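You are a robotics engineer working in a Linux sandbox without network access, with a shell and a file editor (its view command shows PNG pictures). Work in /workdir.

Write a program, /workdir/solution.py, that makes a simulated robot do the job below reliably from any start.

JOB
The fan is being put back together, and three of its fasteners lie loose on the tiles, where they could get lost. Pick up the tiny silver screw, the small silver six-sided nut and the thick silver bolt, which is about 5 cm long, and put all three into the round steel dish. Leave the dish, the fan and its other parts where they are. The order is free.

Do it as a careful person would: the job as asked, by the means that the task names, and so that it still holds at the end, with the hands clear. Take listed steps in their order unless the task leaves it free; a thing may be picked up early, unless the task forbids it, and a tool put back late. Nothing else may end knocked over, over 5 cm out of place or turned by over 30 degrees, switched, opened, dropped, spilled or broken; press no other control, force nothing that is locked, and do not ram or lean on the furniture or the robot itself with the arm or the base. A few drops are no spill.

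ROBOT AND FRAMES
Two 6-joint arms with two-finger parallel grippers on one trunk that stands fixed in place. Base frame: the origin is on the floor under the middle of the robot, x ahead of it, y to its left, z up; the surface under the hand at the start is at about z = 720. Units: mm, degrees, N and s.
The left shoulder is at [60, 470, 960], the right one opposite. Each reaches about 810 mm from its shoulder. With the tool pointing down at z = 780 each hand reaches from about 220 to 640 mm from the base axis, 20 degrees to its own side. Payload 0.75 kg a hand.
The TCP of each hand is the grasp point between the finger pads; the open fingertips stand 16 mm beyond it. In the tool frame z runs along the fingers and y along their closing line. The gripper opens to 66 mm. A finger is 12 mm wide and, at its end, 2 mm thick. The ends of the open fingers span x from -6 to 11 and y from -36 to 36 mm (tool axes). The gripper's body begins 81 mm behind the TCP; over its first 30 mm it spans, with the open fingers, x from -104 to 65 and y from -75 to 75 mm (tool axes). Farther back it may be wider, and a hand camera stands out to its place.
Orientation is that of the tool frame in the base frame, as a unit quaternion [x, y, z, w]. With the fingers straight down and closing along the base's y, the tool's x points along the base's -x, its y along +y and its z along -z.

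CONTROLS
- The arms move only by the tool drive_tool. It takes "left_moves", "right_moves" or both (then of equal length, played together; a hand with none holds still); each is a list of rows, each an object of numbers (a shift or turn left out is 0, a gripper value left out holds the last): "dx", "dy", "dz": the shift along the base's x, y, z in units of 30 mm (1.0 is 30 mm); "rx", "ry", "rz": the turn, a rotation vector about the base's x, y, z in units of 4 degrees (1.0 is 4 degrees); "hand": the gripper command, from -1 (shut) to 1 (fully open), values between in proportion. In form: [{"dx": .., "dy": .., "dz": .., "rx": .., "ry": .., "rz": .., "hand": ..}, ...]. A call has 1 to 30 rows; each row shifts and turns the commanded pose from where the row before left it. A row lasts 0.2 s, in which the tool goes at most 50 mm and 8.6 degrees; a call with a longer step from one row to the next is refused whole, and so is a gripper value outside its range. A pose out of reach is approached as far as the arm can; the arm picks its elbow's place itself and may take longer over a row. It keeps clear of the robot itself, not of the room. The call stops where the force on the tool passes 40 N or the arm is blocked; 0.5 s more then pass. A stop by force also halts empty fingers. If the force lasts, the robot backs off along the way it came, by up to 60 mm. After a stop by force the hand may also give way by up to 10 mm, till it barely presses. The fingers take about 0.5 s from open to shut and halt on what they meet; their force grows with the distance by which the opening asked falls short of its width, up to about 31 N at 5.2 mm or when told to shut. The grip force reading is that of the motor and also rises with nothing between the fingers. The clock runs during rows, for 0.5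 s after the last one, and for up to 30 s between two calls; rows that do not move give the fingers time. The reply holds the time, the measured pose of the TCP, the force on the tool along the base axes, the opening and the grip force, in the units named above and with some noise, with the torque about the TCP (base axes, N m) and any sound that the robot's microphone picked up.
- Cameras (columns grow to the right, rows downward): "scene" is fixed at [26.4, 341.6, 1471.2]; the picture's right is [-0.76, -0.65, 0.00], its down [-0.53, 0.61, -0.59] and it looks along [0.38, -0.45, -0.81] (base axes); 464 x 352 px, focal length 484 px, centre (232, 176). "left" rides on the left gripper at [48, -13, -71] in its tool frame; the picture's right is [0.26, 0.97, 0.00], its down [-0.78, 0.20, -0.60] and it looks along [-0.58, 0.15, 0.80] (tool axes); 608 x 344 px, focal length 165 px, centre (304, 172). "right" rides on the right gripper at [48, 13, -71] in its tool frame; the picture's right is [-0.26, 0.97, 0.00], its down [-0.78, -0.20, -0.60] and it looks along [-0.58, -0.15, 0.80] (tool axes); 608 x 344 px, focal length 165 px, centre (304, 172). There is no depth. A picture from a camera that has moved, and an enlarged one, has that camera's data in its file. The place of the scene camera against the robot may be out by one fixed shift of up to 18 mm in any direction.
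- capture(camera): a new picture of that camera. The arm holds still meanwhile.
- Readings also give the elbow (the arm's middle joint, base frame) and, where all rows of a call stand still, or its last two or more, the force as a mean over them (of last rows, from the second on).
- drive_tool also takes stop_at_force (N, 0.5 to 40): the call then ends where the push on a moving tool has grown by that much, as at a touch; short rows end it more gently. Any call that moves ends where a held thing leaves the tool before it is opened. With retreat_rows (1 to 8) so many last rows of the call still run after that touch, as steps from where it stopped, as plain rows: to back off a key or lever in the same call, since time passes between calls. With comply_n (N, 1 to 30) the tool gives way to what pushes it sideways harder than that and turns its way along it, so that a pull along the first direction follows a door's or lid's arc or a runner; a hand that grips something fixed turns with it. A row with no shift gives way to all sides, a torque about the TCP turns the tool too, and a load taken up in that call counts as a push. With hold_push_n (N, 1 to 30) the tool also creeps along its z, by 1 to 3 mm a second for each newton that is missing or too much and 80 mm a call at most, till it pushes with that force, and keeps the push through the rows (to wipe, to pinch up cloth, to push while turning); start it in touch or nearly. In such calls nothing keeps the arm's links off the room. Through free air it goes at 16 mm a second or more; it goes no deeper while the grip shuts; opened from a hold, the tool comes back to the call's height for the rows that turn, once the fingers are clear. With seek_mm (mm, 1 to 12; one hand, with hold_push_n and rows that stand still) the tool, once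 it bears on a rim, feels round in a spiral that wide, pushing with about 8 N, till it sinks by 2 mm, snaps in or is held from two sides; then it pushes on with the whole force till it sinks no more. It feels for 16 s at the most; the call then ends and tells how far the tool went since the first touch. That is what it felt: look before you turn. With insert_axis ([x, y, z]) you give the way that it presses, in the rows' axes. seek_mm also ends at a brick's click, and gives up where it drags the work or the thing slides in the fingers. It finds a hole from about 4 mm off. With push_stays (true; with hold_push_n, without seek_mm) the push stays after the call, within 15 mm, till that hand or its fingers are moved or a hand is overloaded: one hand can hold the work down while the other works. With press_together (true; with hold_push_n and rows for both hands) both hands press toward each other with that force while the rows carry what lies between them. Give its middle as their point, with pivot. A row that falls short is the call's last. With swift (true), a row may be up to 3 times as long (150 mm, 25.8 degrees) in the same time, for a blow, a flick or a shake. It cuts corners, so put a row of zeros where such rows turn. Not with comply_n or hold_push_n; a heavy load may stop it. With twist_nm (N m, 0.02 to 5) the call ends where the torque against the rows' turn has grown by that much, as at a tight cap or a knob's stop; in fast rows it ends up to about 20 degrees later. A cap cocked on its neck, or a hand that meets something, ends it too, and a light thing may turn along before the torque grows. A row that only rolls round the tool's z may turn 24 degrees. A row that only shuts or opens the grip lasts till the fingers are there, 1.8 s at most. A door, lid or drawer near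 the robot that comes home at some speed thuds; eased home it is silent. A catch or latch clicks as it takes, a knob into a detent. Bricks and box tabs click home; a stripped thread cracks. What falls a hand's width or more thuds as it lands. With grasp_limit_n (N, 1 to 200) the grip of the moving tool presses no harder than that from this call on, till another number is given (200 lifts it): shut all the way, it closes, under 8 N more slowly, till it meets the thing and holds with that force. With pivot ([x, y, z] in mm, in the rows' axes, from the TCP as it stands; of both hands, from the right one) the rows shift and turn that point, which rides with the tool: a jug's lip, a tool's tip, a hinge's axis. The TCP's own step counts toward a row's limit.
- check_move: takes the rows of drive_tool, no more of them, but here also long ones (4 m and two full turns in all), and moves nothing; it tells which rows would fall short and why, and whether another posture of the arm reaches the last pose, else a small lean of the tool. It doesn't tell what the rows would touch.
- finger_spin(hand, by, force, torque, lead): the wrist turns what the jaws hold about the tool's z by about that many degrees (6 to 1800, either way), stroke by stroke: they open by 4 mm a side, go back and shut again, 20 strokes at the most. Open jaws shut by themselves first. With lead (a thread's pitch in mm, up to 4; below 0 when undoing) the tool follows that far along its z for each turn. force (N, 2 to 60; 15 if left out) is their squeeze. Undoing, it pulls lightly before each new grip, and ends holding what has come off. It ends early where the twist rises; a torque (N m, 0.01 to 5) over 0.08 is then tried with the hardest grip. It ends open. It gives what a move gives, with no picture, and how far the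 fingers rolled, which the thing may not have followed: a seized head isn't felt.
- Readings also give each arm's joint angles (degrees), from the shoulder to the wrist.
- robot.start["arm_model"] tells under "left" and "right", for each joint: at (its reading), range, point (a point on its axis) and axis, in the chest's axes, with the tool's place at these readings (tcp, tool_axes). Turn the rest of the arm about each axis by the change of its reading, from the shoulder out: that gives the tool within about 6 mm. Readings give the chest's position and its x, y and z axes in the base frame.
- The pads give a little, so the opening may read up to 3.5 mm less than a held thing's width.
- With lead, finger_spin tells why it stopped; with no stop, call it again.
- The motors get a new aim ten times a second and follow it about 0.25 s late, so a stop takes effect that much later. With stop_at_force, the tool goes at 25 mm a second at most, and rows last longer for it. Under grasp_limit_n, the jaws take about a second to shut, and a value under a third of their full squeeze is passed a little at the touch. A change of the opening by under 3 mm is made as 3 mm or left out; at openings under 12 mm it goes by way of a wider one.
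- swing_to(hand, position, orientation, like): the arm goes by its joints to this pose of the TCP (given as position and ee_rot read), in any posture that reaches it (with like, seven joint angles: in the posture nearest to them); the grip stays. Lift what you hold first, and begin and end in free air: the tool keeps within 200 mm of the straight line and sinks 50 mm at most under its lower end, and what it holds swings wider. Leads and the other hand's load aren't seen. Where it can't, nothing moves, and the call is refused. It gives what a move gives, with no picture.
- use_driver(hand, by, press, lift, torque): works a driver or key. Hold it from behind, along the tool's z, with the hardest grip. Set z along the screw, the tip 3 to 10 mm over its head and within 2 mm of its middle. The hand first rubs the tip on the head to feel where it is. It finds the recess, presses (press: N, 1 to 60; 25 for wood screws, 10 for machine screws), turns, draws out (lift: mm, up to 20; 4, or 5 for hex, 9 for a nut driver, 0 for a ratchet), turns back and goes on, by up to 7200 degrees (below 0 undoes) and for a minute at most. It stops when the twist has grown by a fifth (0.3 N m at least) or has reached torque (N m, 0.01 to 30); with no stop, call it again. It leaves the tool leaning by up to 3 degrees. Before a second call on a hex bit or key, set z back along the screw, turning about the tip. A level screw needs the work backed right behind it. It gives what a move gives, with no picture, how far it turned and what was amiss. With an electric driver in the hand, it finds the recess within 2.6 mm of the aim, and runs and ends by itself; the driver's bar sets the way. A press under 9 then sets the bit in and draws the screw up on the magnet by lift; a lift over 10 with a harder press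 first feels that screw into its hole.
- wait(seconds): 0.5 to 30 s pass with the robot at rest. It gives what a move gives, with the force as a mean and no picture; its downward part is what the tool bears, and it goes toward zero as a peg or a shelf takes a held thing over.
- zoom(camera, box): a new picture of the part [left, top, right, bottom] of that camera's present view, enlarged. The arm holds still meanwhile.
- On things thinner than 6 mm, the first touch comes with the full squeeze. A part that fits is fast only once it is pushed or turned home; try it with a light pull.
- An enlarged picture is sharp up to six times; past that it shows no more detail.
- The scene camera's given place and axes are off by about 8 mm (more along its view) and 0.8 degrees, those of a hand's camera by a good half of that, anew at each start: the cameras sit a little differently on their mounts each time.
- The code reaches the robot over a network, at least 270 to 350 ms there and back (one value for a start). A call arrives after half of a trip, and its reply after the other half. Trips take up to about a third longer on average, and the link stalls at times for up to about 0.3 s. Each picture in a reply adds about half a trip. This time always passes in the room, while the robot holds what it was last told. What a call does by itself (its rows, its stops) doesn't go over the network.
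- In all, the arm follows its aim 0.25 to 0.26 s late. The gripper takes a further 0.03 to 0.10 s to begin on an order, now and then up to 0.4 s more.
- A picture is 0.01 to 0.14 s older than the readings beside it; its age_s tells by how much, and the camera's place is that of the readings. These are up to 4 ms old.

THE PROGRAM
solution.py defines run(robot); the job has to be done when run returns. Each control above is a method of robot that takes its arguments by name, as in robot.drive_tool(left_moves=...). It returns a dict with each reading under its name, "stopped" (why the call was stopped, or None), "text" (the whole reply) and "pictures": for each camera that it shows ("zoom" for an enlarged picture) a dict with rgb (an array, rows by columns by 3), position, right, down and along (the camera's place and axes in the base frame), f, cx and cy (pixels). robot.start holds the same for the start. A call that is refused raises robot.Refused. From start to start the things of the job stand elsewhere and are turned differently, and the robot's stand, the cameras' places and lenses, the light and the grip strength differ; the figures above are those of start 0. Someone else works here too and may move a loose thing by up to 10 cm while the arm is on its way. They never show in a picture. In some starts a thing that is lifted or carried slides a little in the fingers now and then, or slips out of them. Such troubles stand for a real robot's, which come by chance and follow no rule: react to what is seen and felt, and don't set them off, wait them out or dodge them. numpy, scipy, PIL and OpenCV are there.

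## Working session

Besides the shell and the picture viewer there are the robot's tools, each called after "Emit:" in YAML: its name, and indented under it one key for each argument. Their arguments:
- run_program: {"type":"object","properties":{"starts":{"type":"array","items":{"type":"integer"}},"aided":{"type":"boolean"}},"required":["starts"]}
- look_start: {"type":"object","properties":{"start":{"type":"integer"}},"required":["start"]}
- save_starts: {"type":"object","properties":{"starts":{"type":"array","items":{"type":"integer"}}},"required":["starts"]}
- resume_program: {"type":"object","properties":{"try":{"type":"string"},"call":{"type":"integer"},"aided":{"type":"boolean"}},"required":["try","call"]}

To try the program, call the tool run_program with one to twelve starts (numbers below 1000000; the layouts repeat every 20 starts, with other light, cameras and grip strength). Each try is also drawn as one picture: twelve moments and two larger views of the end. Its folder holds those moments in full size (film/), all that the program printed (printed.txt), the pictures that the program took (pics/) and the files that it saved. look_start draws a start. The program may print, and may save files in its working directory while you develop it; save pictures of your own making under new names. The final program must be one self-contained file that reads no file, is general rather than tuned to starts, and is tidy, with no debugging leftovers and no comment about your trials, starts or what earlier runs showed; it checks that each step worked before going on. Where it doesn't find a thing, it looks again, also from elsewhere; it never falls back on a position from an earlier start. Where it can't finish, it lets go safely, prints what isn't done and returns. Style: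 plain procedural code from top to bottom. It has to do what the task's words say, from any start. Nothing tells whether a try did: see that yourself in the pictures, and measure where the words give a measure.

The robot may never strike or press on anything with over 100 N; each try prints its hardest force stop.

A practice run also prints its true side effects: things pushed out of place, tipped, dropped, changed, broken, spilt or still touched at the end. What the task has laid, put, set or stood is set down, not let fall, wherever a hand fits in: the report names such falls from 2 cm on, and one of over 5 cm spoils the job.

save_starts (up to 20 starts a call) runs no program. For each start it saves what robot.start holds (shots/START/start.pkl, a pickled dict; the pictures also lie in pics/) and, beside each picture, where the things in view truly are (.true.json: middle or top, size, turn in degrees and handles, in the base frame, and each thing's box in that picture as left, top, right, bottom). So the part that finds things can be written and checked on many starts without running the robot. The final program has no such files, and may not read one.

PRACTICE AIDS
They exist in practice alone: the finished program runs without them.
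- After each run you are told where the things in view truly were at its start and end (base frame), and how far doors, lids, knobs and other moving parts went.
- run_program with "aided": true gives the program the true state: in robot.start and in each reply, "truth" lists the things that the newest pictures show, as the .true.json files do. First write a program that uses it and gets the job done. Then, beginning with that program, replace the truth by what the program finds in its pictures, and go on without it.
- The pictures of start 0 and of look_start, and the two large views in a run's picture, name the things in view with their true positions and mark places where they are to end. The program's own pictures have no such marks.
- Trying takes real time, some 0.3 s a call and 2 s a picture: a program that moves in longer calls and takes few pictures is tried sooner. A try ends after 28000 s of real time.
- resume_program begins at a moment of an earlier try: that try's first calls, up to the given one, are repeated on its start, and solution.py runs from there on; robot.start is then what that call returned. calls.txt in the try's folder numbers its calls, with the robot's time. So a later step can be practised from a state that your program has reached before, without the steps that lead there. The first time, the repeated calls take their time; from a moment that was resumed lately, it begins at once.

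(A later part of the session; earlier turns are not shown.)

Emit:
run_program:
  starts: [11,12,13,14,15,16,17,18,19,22,25,26]
  aided: true

```text
start 11: the program ran to its end; ended at 271 s after 206 calls; force stops 0; side effects: none; picture: runs/009_start11/film.png
truly, at the start (base frame, mm): steel parts dish middle [315.0, -27.0, 741.0], turned 76.0 degrees; pivot nut middle [354.0, 141.0, 723.0], turned -3.0 degrees; pivot bolt middle [363.0, -150.0, 725.0], turned -90.0 degrees; speed knob middle [576.0, 50.0, 737.0], turned -50.0 degrees; front guard middle [793.0, 129.0, 930.0], turned 18.0 degrees; fan rotor middle [815.0, 128.0, 899.0], turned to 0.0 degrees (shut 0.0, open 360.0)
truly, at the end (base frame, mm): plate screw middle [291.0, -24.0, 737.0], turned -96.0 degrees; steel parts dish middle [315.0, -27.0, 741.0], turned 76.0 degrees; pivot nut middle [335.0, -3.0, 737.0], turned 2.0 degrees; pivot bolt middle [321.0, -54.0, 740.0], turned -88.0 degrees
truly, parts that move: fan rotor turns from 0 (shut) to 360 (open) degrees: 0 at the start, 0 to 0 on the way, 0 at the end
the screw is not where it was seen
The nut is in the dish.
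The screw is in the dish.
The bolt is in the dish.

start 12: the program ran to its end; ended at 312 s after 234 calls; force stops 0; side effects: none; picture: runs/009_start12/film.png
truly, at the start (base frame, mm): plate screw middle [405.0, 110.0, 722.0], turned -90.0 degrees; steel parts dish middle [324.0, -28.0, 741.0], turned 31.0 degrees; pivot nut middle [518.0, 153.0, 723.0], turned -79.0 degrees; pivot bolt middle [363.0, -200.0, 725.0], turned -90.0 degrees; speed knob middle [576.0, 0.0, 737.0], turned -50.0 degrees; cross-head screwdriver middle [725.0, -194.0, 733.0], turned 93.0 degrees; mains cord middle [700.0, -230.0, 731.0]
truly, at the end (base frame, mm): plate screw middle [301.0, -31.0, 737.0], turned -85.0 degrees; steel parts dish middle [324.0, -28.0, 741.0], turned 31.0 degrees; pivot nut middle [337.0, -5.0, 737.0], turned -63.0 degrees; pivot bolt middle [331.0, -58.0, 739.0], turned -88.0 degrees
truly, parts that move: fan rotor turns from 0 (shut) to 360 (open) degrees: 0 at the start, 0 to 0 on the way, 0 at the end
The nut is in the dish.
The screw is in the dish.
The bolt is in the dish.

start 13: the program ran to its end; ended at 345 s after 246 calls; force stops 0; side effects: none; picture: runs/009_start13/film.png
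truly, at the start (base frame, mm): steel parts dish middle [314.0, 15.0, 741.0], turned -148.0 degrees; pivot nut middle [314.0, 265.0, 723.0], turned -73.0 degrees; pivot bolt middle [363.0, -150.0, 725.0], turned -90.0 degrees; speed knob middle [576.0, 50.0, 737.0], turned -50.0 degrees; cross-head screwdriver middle [725.0, -144.0, 733.0], turned 93.0 degrees
truly, at the end (base frame, mm): plate screw middle [282.0, 24.0, 737.0], turned -84.0 degrees; steel parts dish middle [314.0, 15.0, 741.0], turned -148.0 degrees; pivot nut middle [337.0, 25.0, 737.0], turned -53.0 degrees; pivot bolt middle [314.0, -23.0, 739.0], turned -92.0 degrees
truly, parts that move: fan rotor turns from 0 (shut) to 360 (open) degrees: 0 at the start, 0 to 0 on the way, 0 at the end
the screw is not where it was seen
the screw is not where it was seen
The nut is in the dish.
The screw is in the dish.
The bolt is in the dish.

start 14: the program ran to its end; ended at 297 s after 220 calls; force stops 0; side effects: none; picture: runs/009_start14/film.png
truly, at the start (base frame, mm): steel parts dish middle [365.0, 21.0, 741.0], turned -14.0 degrees; pivot nut middle [398.0, 294.0, 723.0], turned -117.0 degrees; pivot bolt middle [363.0, -150.0, 725.0], turned -90.0 degrees; speed knob middle [576.0, 50.0, 737.0], turned -50.0 degrees
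truly, at the end (base frame, mm): plate screw middle [350.0, 10.0, 737.0], turned 18.0 degrees; steel parts dish middle [365.0, 21.0, 741.0], turned -14.0 degrees; pivot nut middle [387.0, 36.0, 737.0], turned -121.0 degrees; pivot bolt middle [351.0, 30.0, 740.0], turned -49.0 degrees
truly, parts that move: fan rotor turns from 0 (shut) to 360 (open) degrees: 0 at the start, 0 to 0 on the way, 0 at the end
The nut is in the dish.
The screw is in the dish.
The bolt is in the dish.

start 15: the program ran to its end; ended at 263 s after 193 calls; force stops 0; side effects: none; picture: runs/009_start15/film.png
truly, at the start (base frame, mm): steel parts dish middle [320.0, 4.0, 741.0], turned -112.0 degrees; pivot nut middle [382.0, 127.0, 723.0], turned -25.0 degrees; pivot bolt middle [363.0, -150.0, 725.0], turned -90.0 degrees; cross-head screwdriver middle [725.0, -144.0, 733.0], turned 93.0 degrees; mains cord middle [700.0, -180.0, 731.0]
truly, at the end (base frame, mm): plate screw middle [309.0, -4.0, 737.0], turned -71.0 degrees; steel parts dish middle [320.0, 4.0, 741.0], turned -112.0 degrees; pivot nut middle [344.0, 9.0, 737.0], turned 2.0 degrees; pivot bolt middle [303.0, 13.0, 739.0], turned -93.0 degrees
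truly, parts that move: fan rotor turns from 0 (shut) to 360 (open) degrees: 0 at the start, 0 to 0 on the way, 0 at the end
The nut is in the dish.
The screw is in the dish.
The bolt is in the dish.

start 16: the program ran to its end; ended at 340 s after 255 calls; force stops 0; side effects: none; picture: runs/009_start16/film.png
truly, at the start (base frame, mm): steel parts dish middle [374.0, 3.0, 741.0], turned 96.0 degrees; pivot nut middle [563.0, 190.0, 723.0], turned -141.0 degrees; pivot bolt middle [413.0, -200.0, 725.0], turned -90.0 degrees; speed knob middle [626.0, 0.0, 737.0], turned -50.0 degrees
truly, at the end (base frame, mm): plate screw middle [352.0, 5.0, 737.0], turned -86.0 degrees; steel parts dish middle [374.0, 3.0, 741.0], turned 97.0 degrees; pivot nut middle [385.0, 26.0, 737.0], turned -59.0 degrees; pivot bolt middle [378.0, -24.0, 740.0], turned -139.0 degrees
truly, parts that move: fan rotor turns from 0 (shut) to 360 (open) degrees: 0 at the start, 0 to 0 on the way, 0 at the end
The nut is in the dish.
The screw is in the dish.
The bolt is in the dish.

start 17: the program ran to its end; ended at 334 s after 249 calls; force stops 0; side effects: none; picture: runs/009_start17/film.png
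truly, at the start (base frame, mm): steel parts dish middle [306.0, -20.0, 741.0], turned -52.0 degrees; pivot nut middle [316.0, 278.0, 723.0], turned -4.0 degrees; pivot bolt middle [363.0, -150.0, 725.0], turned -90.0 degrees; speed knob middle [576.0, 50.0, 737.0], turned -50.0 degrees; cross-head screwdriver middle [725.0, -144.0, 733.0], turned 93.0 degrees; front guard middle [793.0, 129.0, 930.0], turned 18.0 degrees
truly, at the end (base frame, mm): plate screw middle [279.0, -20.0, 737.0], turned -90.0 degrees; steel parts dish middle [306.0, -20.0, 741.0], turned -52.0 degrees; pivot nut middle [325.0, -3.0, 737.0], turned 0.0 degrees; pivot bolt middle [309.0, -55.0, 740.0], turned -96.0 degrees
truly, parts that move: fan rotor turns from 0 (shut) to 360 (open) degrees: 0 at the start, 0 to 0 on the way, 0 at the end
The nut is in the dish.
The screw is in the dish.
The bolt is in the dish.

start 18: the program ran to its end; ended at 359 s after 258 calls; force stops 0; side effects: none; picture: runs/009_start18/film.png
truly, at the start (base frame, mm): steel parts dish middle [382.0, -3.0, 741.0], turned 113.0 degrees; pivot nut middle [458.0, 163.0, 723.0], turned -127.0 degrees; pivot bolt middle [363.0, -150.0, 725.0], turned -90.0 degrees; speed knob middle [576.0, 50.0, 737.0], turned -50.0 degrees; front guard middle [793.0, 129.0, 930.0], turned 18.0 degrees; fan rotor middle [815.0, 128.0, 899.0], turned to 0.0 degrees (shut 0.0, open 360.0); cross-head screwdriver middle [725.0, -144.0, 733.0], turned 93.0 degrees
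truly, at the end (base frame, mm): plate screw middle [407.0, 16.0, 737.0], turned -98.0 degrees; steel parts dish middle [382.0, -3.0, 741.0], turned 113.0 degrees; pivot nut middle [354.0, 15.0, 737.0], turned -123.0 degrees; pivot bolt middle [371.0, -38.0, 739.0], turned -92.0 degrees
truly, parts that move: fan rotor turns from 0 (shut) to 360 (open) degrees: 0 at the start, 0 to 0 on the way, 0 at the end
the nut went out of sight
the nut went out of sight
The nut is in the dish.
The screw is in the dish.
The bolt is in the dish.

start 19: the program ran to its end; ended at 300 s after 233 calls; force stops 0; side effects: none; picture: runs/009_start19/film.png
truly, at the start (base frame, mm): steel parts dish middle [330.0, 65.0, 741.0], turned 17.0 degrees; pivot nut middle [480.0, 322.0, 723.0], turned 168.0 degrees; pivot bolt middle [363.0, -100.0, 725.0], turned -90.0 degrees; front guard middle [793.0, 179.0, 930.0], turned 18.0 degrees; speed knob middle [576.0, 100.0, 737.0], turned -50.0 degrees; fan rotor middle [815.0, 178.0, 899.0], turned to 0.0 degrees (shut 0.0, open 360.0)
truly, at the end (base frame, mm): plate screw middle [310.0, 71.0, 737.0], turned -106.0 degrees; steel parts dish middle [330.0, 65.0, 741.0], turned 17.0 degrees; pivot nut middle [351.0, 68.0, 737.0], turned 177.0 degrees; pivot bolt middle [312.0, 36.0, 739.0], turned -28.0 degrees; speed knob middle [576.0, 100.0, 737.0], turned -50.0 degrees
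truly, parts that move: fan rotor turns from 0 (shut) to 360 (open) degrees: 0 at the start, 0 to 0 on the way, 0 at the end
The nut is in the dish.
The screw is in the dish.
The bolt is in the dish.

start 22: the program ran to its end; ended at 359 s after 255 calls; force stops 0; side effects: none; picture: runs/009_start22/film.png
truly, at the start (base frame, mm): steel parts dish middle [310.0, -10.0, 741.0], turned -108.0 degrees; pivot nut middle [529.0, 360.0, 723.0], turned 6.0 degrees; pivot bolt middle [363.0, -150.0, 725.0], turned -90.0 degrees; speed knob middle [576.0, 50.0, 737.0], turned -50.0 degrees; front guard middle [793.0, 129.0, 930.0], turned 18.0 degrees
truly, at the end (base frame, mm): plate screw middle [293.0, -20.0, 737.0], turned -85.0 degrees; steel parts dish middle [310.0, -10.0, 741.0], turned -108.0 degrees; pivot nut middle [327.0, 7.0, 737.0], turned -2.0 degrees; pivot bolt middle [307.0, -56.0, 739.0], turned -97.0 degrees
truly, parts that move: fan rotor turns from 0 (shut) to 360 (open) degrees: 0 at the start, 0 to 0 on the way, 0 at the end
the nut went out of sight
the nut is not where it was seen
The nut is in the dish.
The screw is in the dish.
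The bolt is in the dish.

start 25: the program ran to its end; ended at 389 s after 278 calls; force stops 0; side effects: none; picture: runs/009_start25/film.png
truly, at the start (base frame, mm): steel parts dish middle [422.0, 1.0, 741.0], turned 82.0 degrees; pivot nut middle [523.0, 314.0, 723.0], turned -27.0 degrees; pivot bolt middle [413.0, -150.0, 725.0], turned -90.0 degrees; speed knob middle [626.0, 50.0, 737.0], turned -50.0 degrees
truly, at the end (base frame, mm): plate screw middle [437.0, 22.0, 737.0], turned -104.0 degrees; steel parts dish middle [422.0, 0.0, 741.0], turned 82.0 degrees; pivot nut middle [398.0, 21.0, 737.0], turned 27.0 degrees; pivot bolt middle [433.0, -33.0, 740.0], turned -74.0 degrees
truly, parts that move: fan rotor turns from 0 (shut) to 360 (open) degrees: 0 at the start, 0 to 0 on the way, 0 at the end
the nut went out of sight
the nut is not where it was seen
The nut is in the dish.
The screw is in the dish.
The bolt is in the dish.

start 26: the program ran to its end; ended at 317 s after 238 calls; force stops 0; side effects: none; picture: runs/009_start26/film.png
truly, at the start (base frame, mm): steel parts dish middle [353.0, -27.0, 741.0], turned 158.0 degrees; pivot nut middle [395.0, 371.0, 723.0], turned -30.0 degrees; pivot bolt middle [363.0, -150.0, 725.0], turned -90.0 degrees; speed knob middle [576.0, 50.0, 737.0], turned -50.0 degrees
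truly, at the end (base frame, mm): plate screw middle [362.0, 3.0, 737.0], turned -74.0 degrees; steel parts dish middle [353.0, -27.0, 741.0], turned 158.0 degrees; pivot nut middle [321.0, -12.0, 737.0], turned 1.0 degrees; pivot bolt middle [356.0, -52.0, 739.0], turned -89.0 degrees
truly, parts that move: fan rotor turns from 0 (shut) to 360 (open) degrees: 0 at the start, 0 to 0 on the way, 0 at the end
The nut is in the dish.
The screw is in the dish.
The bolt is in the dish.
```

```bash
cd /workdir/runs && f(){ grep -v "set_gap\|find_specks\|-> {}\|touch_down\|spot_dish" $1/trace.txt | cut -c1-${2:-170}; }; for r in 14 15 16 19; do echo == $r; f 009_start$r | sed -n '/> put_in_dish (right/,$p' | awk '/z aim/{c++; if(c%3!=0) next} {print}' | head -24; done
```

```text
== 14
179 242.8 > put_in_dish (right, bolt, 719.88)
180 245.3   plan_release (right, bolt) -> [336.3  25.2 734.  -15.    5.    0. ]  
182 248.2   match_dish (pic, [358.8  12.2], 120) -> (0.64, [368.5  17.4])  
182 248.2   plan_release (right, bolt) -> [355.5  39.9 734.   45.   10.    0. ]  
184 252.2   match_dish (pic, [368.5  17.4], 120) -> (0.61, [372.3  18.2])  
184 252.2   > set_down (right, 733.88)
187 256.9       z aim 749.7 [353.2  36.3 770.9] F [-4.2 -6.9  4.1] gap 6.2
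190 260.1       z aim 742.2 [353.6  36.3 763.7] F [-0.2  0.1  3.4] gap 6.2
193 263.4       z aim 734.7 [353.7  36.7 757.2] F [-0.9  0.   3.8] gap 6.2
196 266.6       z aim 727.2 [354.4  37.4 754. ] F [-1.2 -1.6  8.4] gap 6.2
199 269.8       z aim 719.7 [354.7  38.7 751.1] F [-5.3 -8.8 12. ] gap 6.2
202 273.0     z aim 731.3 [354.1  37.5 751. ] F [ -6.6 -11.3   4.3] gap 6.2
205 276.1     z aim 743.3 [352.4  34.1 751. ] F [ 5.5 10.6 -3.6] gap 6.2
207 279.5 > look_into_dish (right, (nut, screw, bolt))
208 281.3   travel (right, [366.9   9.7 830.   57.4  15.    0. ]) -> None  
210 283.0   match_dish (pic, [372.3  18.2], 120) -> (0.66, [367.   14.4])  
212 283.0   find_fasteners (pic, [390.8  34.2], 50, 734.00, None) -> {nut:0.56@[387.9  35.9]/29, bolt:0.49@[358.9  33.9]/41}  
213 283.0   find_fasteners (pic, [348.3   7.2], 50, 734.00, None) -> {nut:0.40@[387.6  35.9]/27, bolt:0.84@[353.3  29.3]/43, screw:0.94@[352.    6.9]/180}  
214 283.0   find_fasteners (pic, [346.3  72.7], 50, 734.00, None) -> {nut:0.52@[387.8  35.7]/28, bolt:0.49@[358.5  34.4]/41}  
215 283.0   find_fasteners (pic, [427.8  13.7], 50, 734.00, None) -> {nut:0.59@[387.8  35.6]/28}  
216 283.0   find_fasteners (pic, [384.3  74.2], 50, 734.00, None) -> {nut:0.59@[387.8  35.7]/28}  
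217 283.0   find_fasteners (pic, [423.3  39.7], 50, 734.00, None) -> {nut:0.55@[387.7  35.7]/-29}  
218 283.0   find_fasteners (pic, [423.8  -4.3], 50, 734.00, None) -> {nut:0.57@[387.7  36.1]/29}  
219 283.0 look_into_dish  -> {nut:0.59@[20.8 21.3]/28, bolt:0.84@[-13.7  14.9]/43, screw:0.94@[-15.   -7.5]/180}  [5.0s]
== 15
161 217.9 > put_in_dish (right, bolt, 719.62)
162 220.4   plan_release (right, bolt) -> [307.2  24.2 734.    0.    0.    0. ]  
164 223.4   match_dish (pic, [320.2   1.7], 120) -> (0.70, [319.5   3.9])  
164 223.4   > set_down (right, 733.62)
167 228.3       z aim 740.0 [309.4  20.9 760.3] F [-1.1 -2.5  4.2] gap 6.2
170 231.5       z aim 732.5 [309.2  20.7 752.8] F [-2.1 -3.2  4.5] gap 6.2
173 234.8       z aim 725.0 [309.2  21.3 749.2] F [-2.7 -6.8 10.7] gap 6.2
176 238.0     z aim 736.7 [309.   21.  749.3] F [ 5.6 10.7 -0.3] gap 6.2
179 241.2     z aim 748.7 [306.2  15.8 749.8] F [ 2.7  4.2 -5.6] gap 6.2
181 244.7 > look_into_dish (right, (nut, screw, bolt))
182 248.2   travel (right, [314.7  -4.9 830.   61.3  15.    0. ]) -> None  
184 249.8   match_dish (pic, [319.5   3.9], 120) -> (0.69, [320.2   0.2])  
186 249.8   find_fasteners (pic, [347.5  10.4], 50, 734.00, None) -> {nut:0.51@[344.6  11.5]/25, screw:0.75@[311.6  -4.1]/189}  
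187 249.8   find_fasteners (pic, [285.5  12.4], 50, 734.00, None) -> {bolt:0.81@[301.7  12.7]/0, screw:0.99@[310.   -5.4]/206}  
189 249.8   find_fasteners (pic, [376.5 -20.6], 50, 734.00, None) -> {nut:0.50@[344.4  11.5]/27}  
190 249.8   find_fasteners (pic, [381.5   7.4], 50, 734.00, None) -> {nut:0.53@[344.3  11.6]/-29}  
192 249.8 look_into_dish  -> {nut:0.53@[24.1 11.4]/-29, screw:0.99@[-10.2  -5.5]/206, bolt:0.81@[-18.5  12.5]/0}  [4.6s]
193 262.5 PRINT The nut is in the dish.
193 262.5 PRINT The screw is in the dish.
193 262.5 PRINT The bolt is in the dish.
193 262.5 truth {dish:[320.   4. 741.], nut:[344.   9. 737.], bolt:[303.  13. 739.], screw:[309.  -4. 737.]}
== 16
224 297.2 > put_in_dish (right, bolt, 719.75)
225 299.6   plan_release (right, bolt) -> [383.8 -19.4 734.    0.    0.    0. ]  
227 302.6   match_dish (pic, [370.8   3.2], 120) -> (0.61, [373.    6.9])  
227 302.6   > set_down (right, 733.75)
230 307.4       z aim 740.5 [385.4 -22.8 762.1] F [0.7 0.7 5.5] gap 6.1
233 310.6       z aim 733.0 [385.1 -22.8 754.8] F [ 0.  -1.2  6.9] gap 6.1
236 313.7       z aim 725.5 [384.4 -23.2 750.2] F [ -7.2 -11.1   9.7] gap 6.3
239 316.9     z aim 736.0 [384.3 -23.3 750.2] F [ 0.  -0.7  1.4] gap 6.3
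242 320.1     z aim 748.0 [381.  -27.6 751. ] F [-1.5 -2.8 -4.5] gap 6.3
244 323.6 > look_into_dish (right, (nut, screw, bolt))
245 327.0   travel (right, [367.6  -1.5 830.   56.7  15.    0. ]) -> None  
247 328.6   match_dish (pic, [373.    6.9], 120) -> (0.71, [378.3   7.7])  
249 328.6   find_fasteners (pic, [386.5  29.4], 50, 734.00, None) -> {nut:0.40@[385.2  30.1]/-29}  
250 328.6   find_fasteners (pic, [348.5   7.4], 50, 734.00, None) -> {nut:0.48@[385.2  30.3]/-29, bolt:0.72@[377.5 -19.7]/5, screw:1.00@[352.3   7.2]/180}  
251 328.6   find_fasteners (pic, [427.   32.9], 50, 734.00, None) -> {nut:0.46@[385.1  30.3]/-26}  
254 328.6   find_fasteners (pic, [398.5  58.9], 50, 734.00, None) -> {nut:0.47@[384.9  29.9]/29}  
254 328.6 look_into_dish  -> {nut:0.48@[ 7.  22.6]/-29, bolt:0.72@[ -0.8 -27.3]/5, screw:1.00@[-26.   -0.5]/180}  [3.9s]
255 339.6 PRINT The nut is in the dish.
255 339.6 PRINT The screw is in the dish.
255 339.6 PRINT The bolt is in the dish.
255 339.6 truth {dish:[374.   3. 741.], nut:[385.  26. 737.], bolt:[378. -24. 740.], screw:[352.   5. 737.]}
== 19
197 254.8 > put_in_dish (right, bolt, 721.97)
198 257.2   plan_release (right, bolt) -> [321.1  71.  734.   60.   10.    0. ]  
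200 260.7   match_dish (pic, [334.1  93.5], 120) -> (0.54, [327.3  79.3])  
200 260.7   plan_release (right, bolt) -> [314.3  56.8 734.   60.   10.    0. ]  
202 262.8   match_dish (pic, [327.3  79.3], 120) -> (0.65, [322.1  71. ])  
202 262.8   plan_release (right, bolt) -> [309.1  48.5 734.   60.    5.    0. ]  
204 264.9   match_dish (pic, [322.1  71. ], 120) -> (0.66, [321.3  73.3])  
204 264.9   > set_down (right, 735.97)
207 269.5       z aim 744.3 [308.1  46.6 766.9] F [-2.3 -5.2  4.5] gap 6.3
210 272.4       z aim 736.8 [308.3  47.  759.5] F [-0.2 -1.5  4.9] gap 6.3
213 275.4       z aim 729.3 [308.2  46.9 753.5] F [0.  0.3 7.3] gap 6.3
216 278.3       z aim 731.2 [308.6  47.9 753.4] F [ -5.8 -13.6   5.1] gap 6.3
219 281.3     z aim 747.2 [306.7  43.2 753.8] F [ 0.9  0.8 -4.7] gap 6.3
222 285.6     z aim 830.0 [306.4  41.3 824.5] F [ 0.3 -0.6 -8. ] gap 15.4
222 285.6 > look_into_dish (right, (nut, screw, bolt))
223 287.4   travel (right, [317.   64.3 830.   64.3  15.    0. ]) -> None  
225 289.0   match_dish (pic, [321.3  73.3], 120) -> (0.66, [328.1  81.5])  
227 289.0   find_fasteners (pic, [347.3  83.3], 50, 734.00, None) -> {nut:0.58@[347.3  83.1]/19, screw:0.76@[304.4  87.2]/146}  
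228 289.0   find_fasteners (pic, [299.3  39.3], 50, 734.00, None) -> {bolt:0.97@[305.3  51.2]/57, screw:0.73@[304.4  86.3]/-4}  
229 289.0   find_fasteners (pic, [380.3 106.3], 50, 734.00, None) -> {nut:0.54@[347.4  83.2]/22}  
230 289.0   find_fasteners (pic, [385.3  84.3], 50, 734.00, None) -> {nut:0.51@[347.7  83.4]/22}  
231 289.0   find_fasteners (pic, [383.3  66.3], 50, 734.00, None) -> {nut:0.57@[347.5  83.2]/19}  
232 289.0   find_fasteners (pic, [374.8  45.8], 50, 734.00, None) -> {nut:0.55@[347.1  83.2]/20}  
232 289.0 look_into_dish  -> {nut:0.58@[19.2  1.5]/19, screw:0.76@[-23.6   5.7]/146, bolt:0.97@[-22.8 -30.4]/57}  [3.9s]
```

```bash
cd /workdir/v && python3 st.py '009_*'; grep -h "fit_mount" ../runs/00[89]*/trace.txt | sed 's/.*-> //' | tr -d '\n' | tr -s ' ' | cut -c1-1500; echo; grep -h "touch_down  ->" ../runs/009*/trace.txt | sed 's/.*-> //' | sort -n | tr -d '\n'
```

```text
('confirm', 'bolt', np.True_) [64, 70, 74, 76, 77, 81, 83, 84, 84, 85, 86, 88]
('confirm', 'nut', np.True_) [38, 46, 54, 59, 60, 62, 63, 69, 71, 73, 76, 79, 81, 86, 89, 93]
('confirm', 'screw', np.True_) [90, 94, 95, 96, 97, 97, 98, 99, 99, 99, 99, 99, 99]
('hover', 'bolt', np.True_) [34, 56, 58, 60, 62, 63, 64, 66, 66, 67, 70, 72, 72, 72, 73, 74, 74, 75, 75, 76, 76, 76, 78, 79, 79, 79, 80, 80, 81, 81, 82, 83, 83, 83, 83, 83, 86, 86, 87]
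('hover', 'nut', np.True_) [42, 44, 45, 45, 46, 47, 48, 49, 50, 53, 54, 55, 56, 57, 58, 59, 59, 60, 60, 61, 61, 63, 64, 64, 65, 66, 67, 69, 69, 69, 70, 70, 71, 73, 73, 76, 77, 78, 78, 79, 81, 82, 83, 91, 94]
('hover', 'screw', np.True_) [72, 74, 77, 77, 79, 80, 82, 83, 88, 89, 91, 92, 93, 95, 95, 96, 96, 97, 97, 98, 98, 98, 99, 99, 99, 99, 99, 99, 99, 99, 99, 99, 99, 99, 99, 99, 99, 99, 99, 99, 99, 99]
('look_into_dish', 'bolt', np.True_) [48, 49, 56, 56, 59, 68, 69, 71, 74, 76, 77, 80, 84, 84, 86, 90, 95, 95, 96, 96, 97]
('look_into_dish', 'nut', np.True_) [39, 40, 40, 40, 42, 42, 43, 43, 43, 44, 44, 45, 46, 46, 48, 48, 48, 48, 49, 49, 50, 50, 51, 51, 51, 51, 51, 51, 51, 51, 52, 52, 52, 52, 53, 53, 53, 53, 53, 54, 54, 54, 54, 55, 55, 55, 55, 55, 55, 56, 56, 56, 56, 56, 56, 57, 57, 57, 57, 57, 57, 57, 58, 58, 58, 58, 59, 59, 59, 59, 60, 60, 61, 61, 62, 62, 63, 63, 64, 66, 67, 69, 73, 73, 74, 77, 77, 77, 77, 77, 78, 78, 79, 79, 79, 79, 79, 80, 80, 81, 81, 81, 81, 81, 81, 81, 81, 82, 83, 84, 84, 84, 87, 88, 90, 91, 92, 92, 92, 92, 92, 92, 92, 92, 92, 93, 93, 93, 93, 93, 94]
('look_into_dish', 'screw', np.False_) [69, 73, 75]
('look_into_dish', 'screw', np.True_) [70, 72, 73, 73, 74, 74, 75, 75, 75, 76, 76, 76, 77, 83, 83, 88, 88, 88, 89, 90, 92, 92, 92, 93, 93, 93, 93, 94, 94, 96, 97, 97, 97, 97, 97, 97, 97, 98, 98, 98, 98, 98, 98, 99, 99, 99, 99, 99, 99, 99, 99, 99, 99, 99, 99, 99, 99, 99, 99, 99, 99, 99, 100]
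('pinch', 'bolt', np.True_) [31, 56, 64, 64, 64, 66, 66, 68, 68, 68, 69, 71, 79, 79]
('pinch', 'nut', np.True_) [41, 50, 51, 53, 55, 56, 57, 57, 58, 58, 58, 59, 60, 64, 66, 67, 70, 77]
('pinch', 'screw', np.True_) [74, 77, 77, 78, 79, 82, 84, 84, 86, 86, 86, 87, 88, 88, 90, 92, 96, 98]
('search', 'bolt', np.True_) [45, 49, 51, 51, 52, 54, 55, 61, 65, 65, 69, 71, 72, 72, 76, 78, 79, 79, 79, 80, 82, 83, 84, 84, 88]
('search', 'nut', np.True_) [43, 51, 52, 53, 55, 57, 57, 57, 60, 64, 64, 65, 70, 71, 75, 75, 75, 93]
('search', 'screw', np.False_) [68, 68, 68, 69, 71, 72, 72, 73, 74, 74, 75, 76, 76, 76, 76, 77, 78, 79, 79, 81, 81, 81, 84, 87, 87, 89]
('search', 'screw', np.True_) [72, 72, 73, 75, 87, 90, 92, 93, 94, 95, 96, 97, 97, 98, 98, 98, 99, 99, 99, 99, 99, 99, 99, 99]
([ 1.2 5.8 -1. ], 0.75) ([ 4.5 1.5 -7.2], 0.65) ([-1. 2.8 -3.5], 0.73) ([-4. 1.5 4.5], 0.55) ([-4.2 1.8 4.8], 0.53) ([-4.2 1.8 4.2], 0.50) ([-4. 1.2 4.5], 0.62) ([-4.2 1.2 4.5], 0.55) ([-4. 1.5 5. ], 0.54) ([-1.5 -1. 2.5], 0.76) ([-1.2 -0.5 0.8], 0.76) ([-1. -0.8 -0.2], 0.83) ([-3.8 -2.5 -3.5], 0.78) ([-1.2 4.5 -4.8], 0.75) ([-1. -2.5 -4.5], 0.75) ([ 3.8 1.5 -10.8], 0.80) ([ 1. 2. -5.2], 0.65) ([-8.8 -0.8 6.5], 0.75) ([-2.5 1.2 -1. ], 0.77) ([-1.8 -2.5 -0.2], 0.77) ([-10. -0.8 5.2], 0.74) ([ 2.2 0.5 -2.8], 0.80) ([-4.2 -5.8 5.8], 0.74) ([-1.2 5. -4.2], 0.77) ([-2.8 0.8 7.2], 0.73) (0.76, [-2.5 -0.5 2.5]) (0.71, [-4.5 0. -1. ]) (0.77, [-3.5 -1.2 0. ]) (0.75, [-5.2 -2.8 0.8]) (0.82, [-6.5 3.5 4.2]) (0.79, [ 2.5 -2.8 3.2]) (0.77, [ 0. 4. -3.2]) (0.71, [-1.8 -2. -1. ]) (0.76, [ 1.8 -6.2 -3. ]) (0.76, [ 7.2 -0.5 -5.2]) (0.70, [0.2 0. 3.8]) (0.72, [-1.5 1.5 -6.5]) (0.75, [-3.2 1.5 -8.2]) (0.74, [-2.5 0.5 -0.5]) (0.81, [-3. 4. 0.]) (0.67, [-2.5 -6.5 -0.5]) (0.58, [-2.8 2.5 3. ]) (0.78, [-2.8 2.8 3. ]) (0.60, [-7.2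 7.8 0.2]) (0.65, [-7. 7.8 0. ]) (0.78, [0. 3.8 2.8]) (0.72, [ 1. -1.2 -3.2]) (0.59, [-7.8 -0.2 12.2]) (0.65, [-8.5 0.2 12.2]) (0.57, [-3.5 -2. 0.8]) (0.75, [-3.8 -1.8 0.8]) (0.52, [ 9.8 -1. -11.2]) (0.78, [ 6.5 -2.2 -5.5]) (0.69, [ 4.8 -4. -4.5]) 

718.19  718.23  718.28  718.29  718.59  718.78  718.95  719.13  719.16  719.42  719.62  719.75  719.85  719.88  719.89  719.91  720.03  720.15  720.16  720.19  720.21  720.21  720.23  720.34  720.37  720.38  720.47  720.58  720.61  720.62  720.73  720.88  720.97  721.09  721.18  721.21  721.25  721.26  721.28  721.31  721.32  721.89  721.96  721.97  721.97  721.97  722.00  722.36  722.40  722.66  731.09  731.18  731.48  731.69  732.18  732.36  732.60  732.98  733.49  733.79  734.06  734.18  734.19  734.26  734.27  734.48  734.66  734.85  734.88  735.33  735.71  735.92  736.06  736.27  736.27  736.30  736.48  736.71  736.72  736.75  736.75  737.79  738.21  738.75  739.47  741.59  
```

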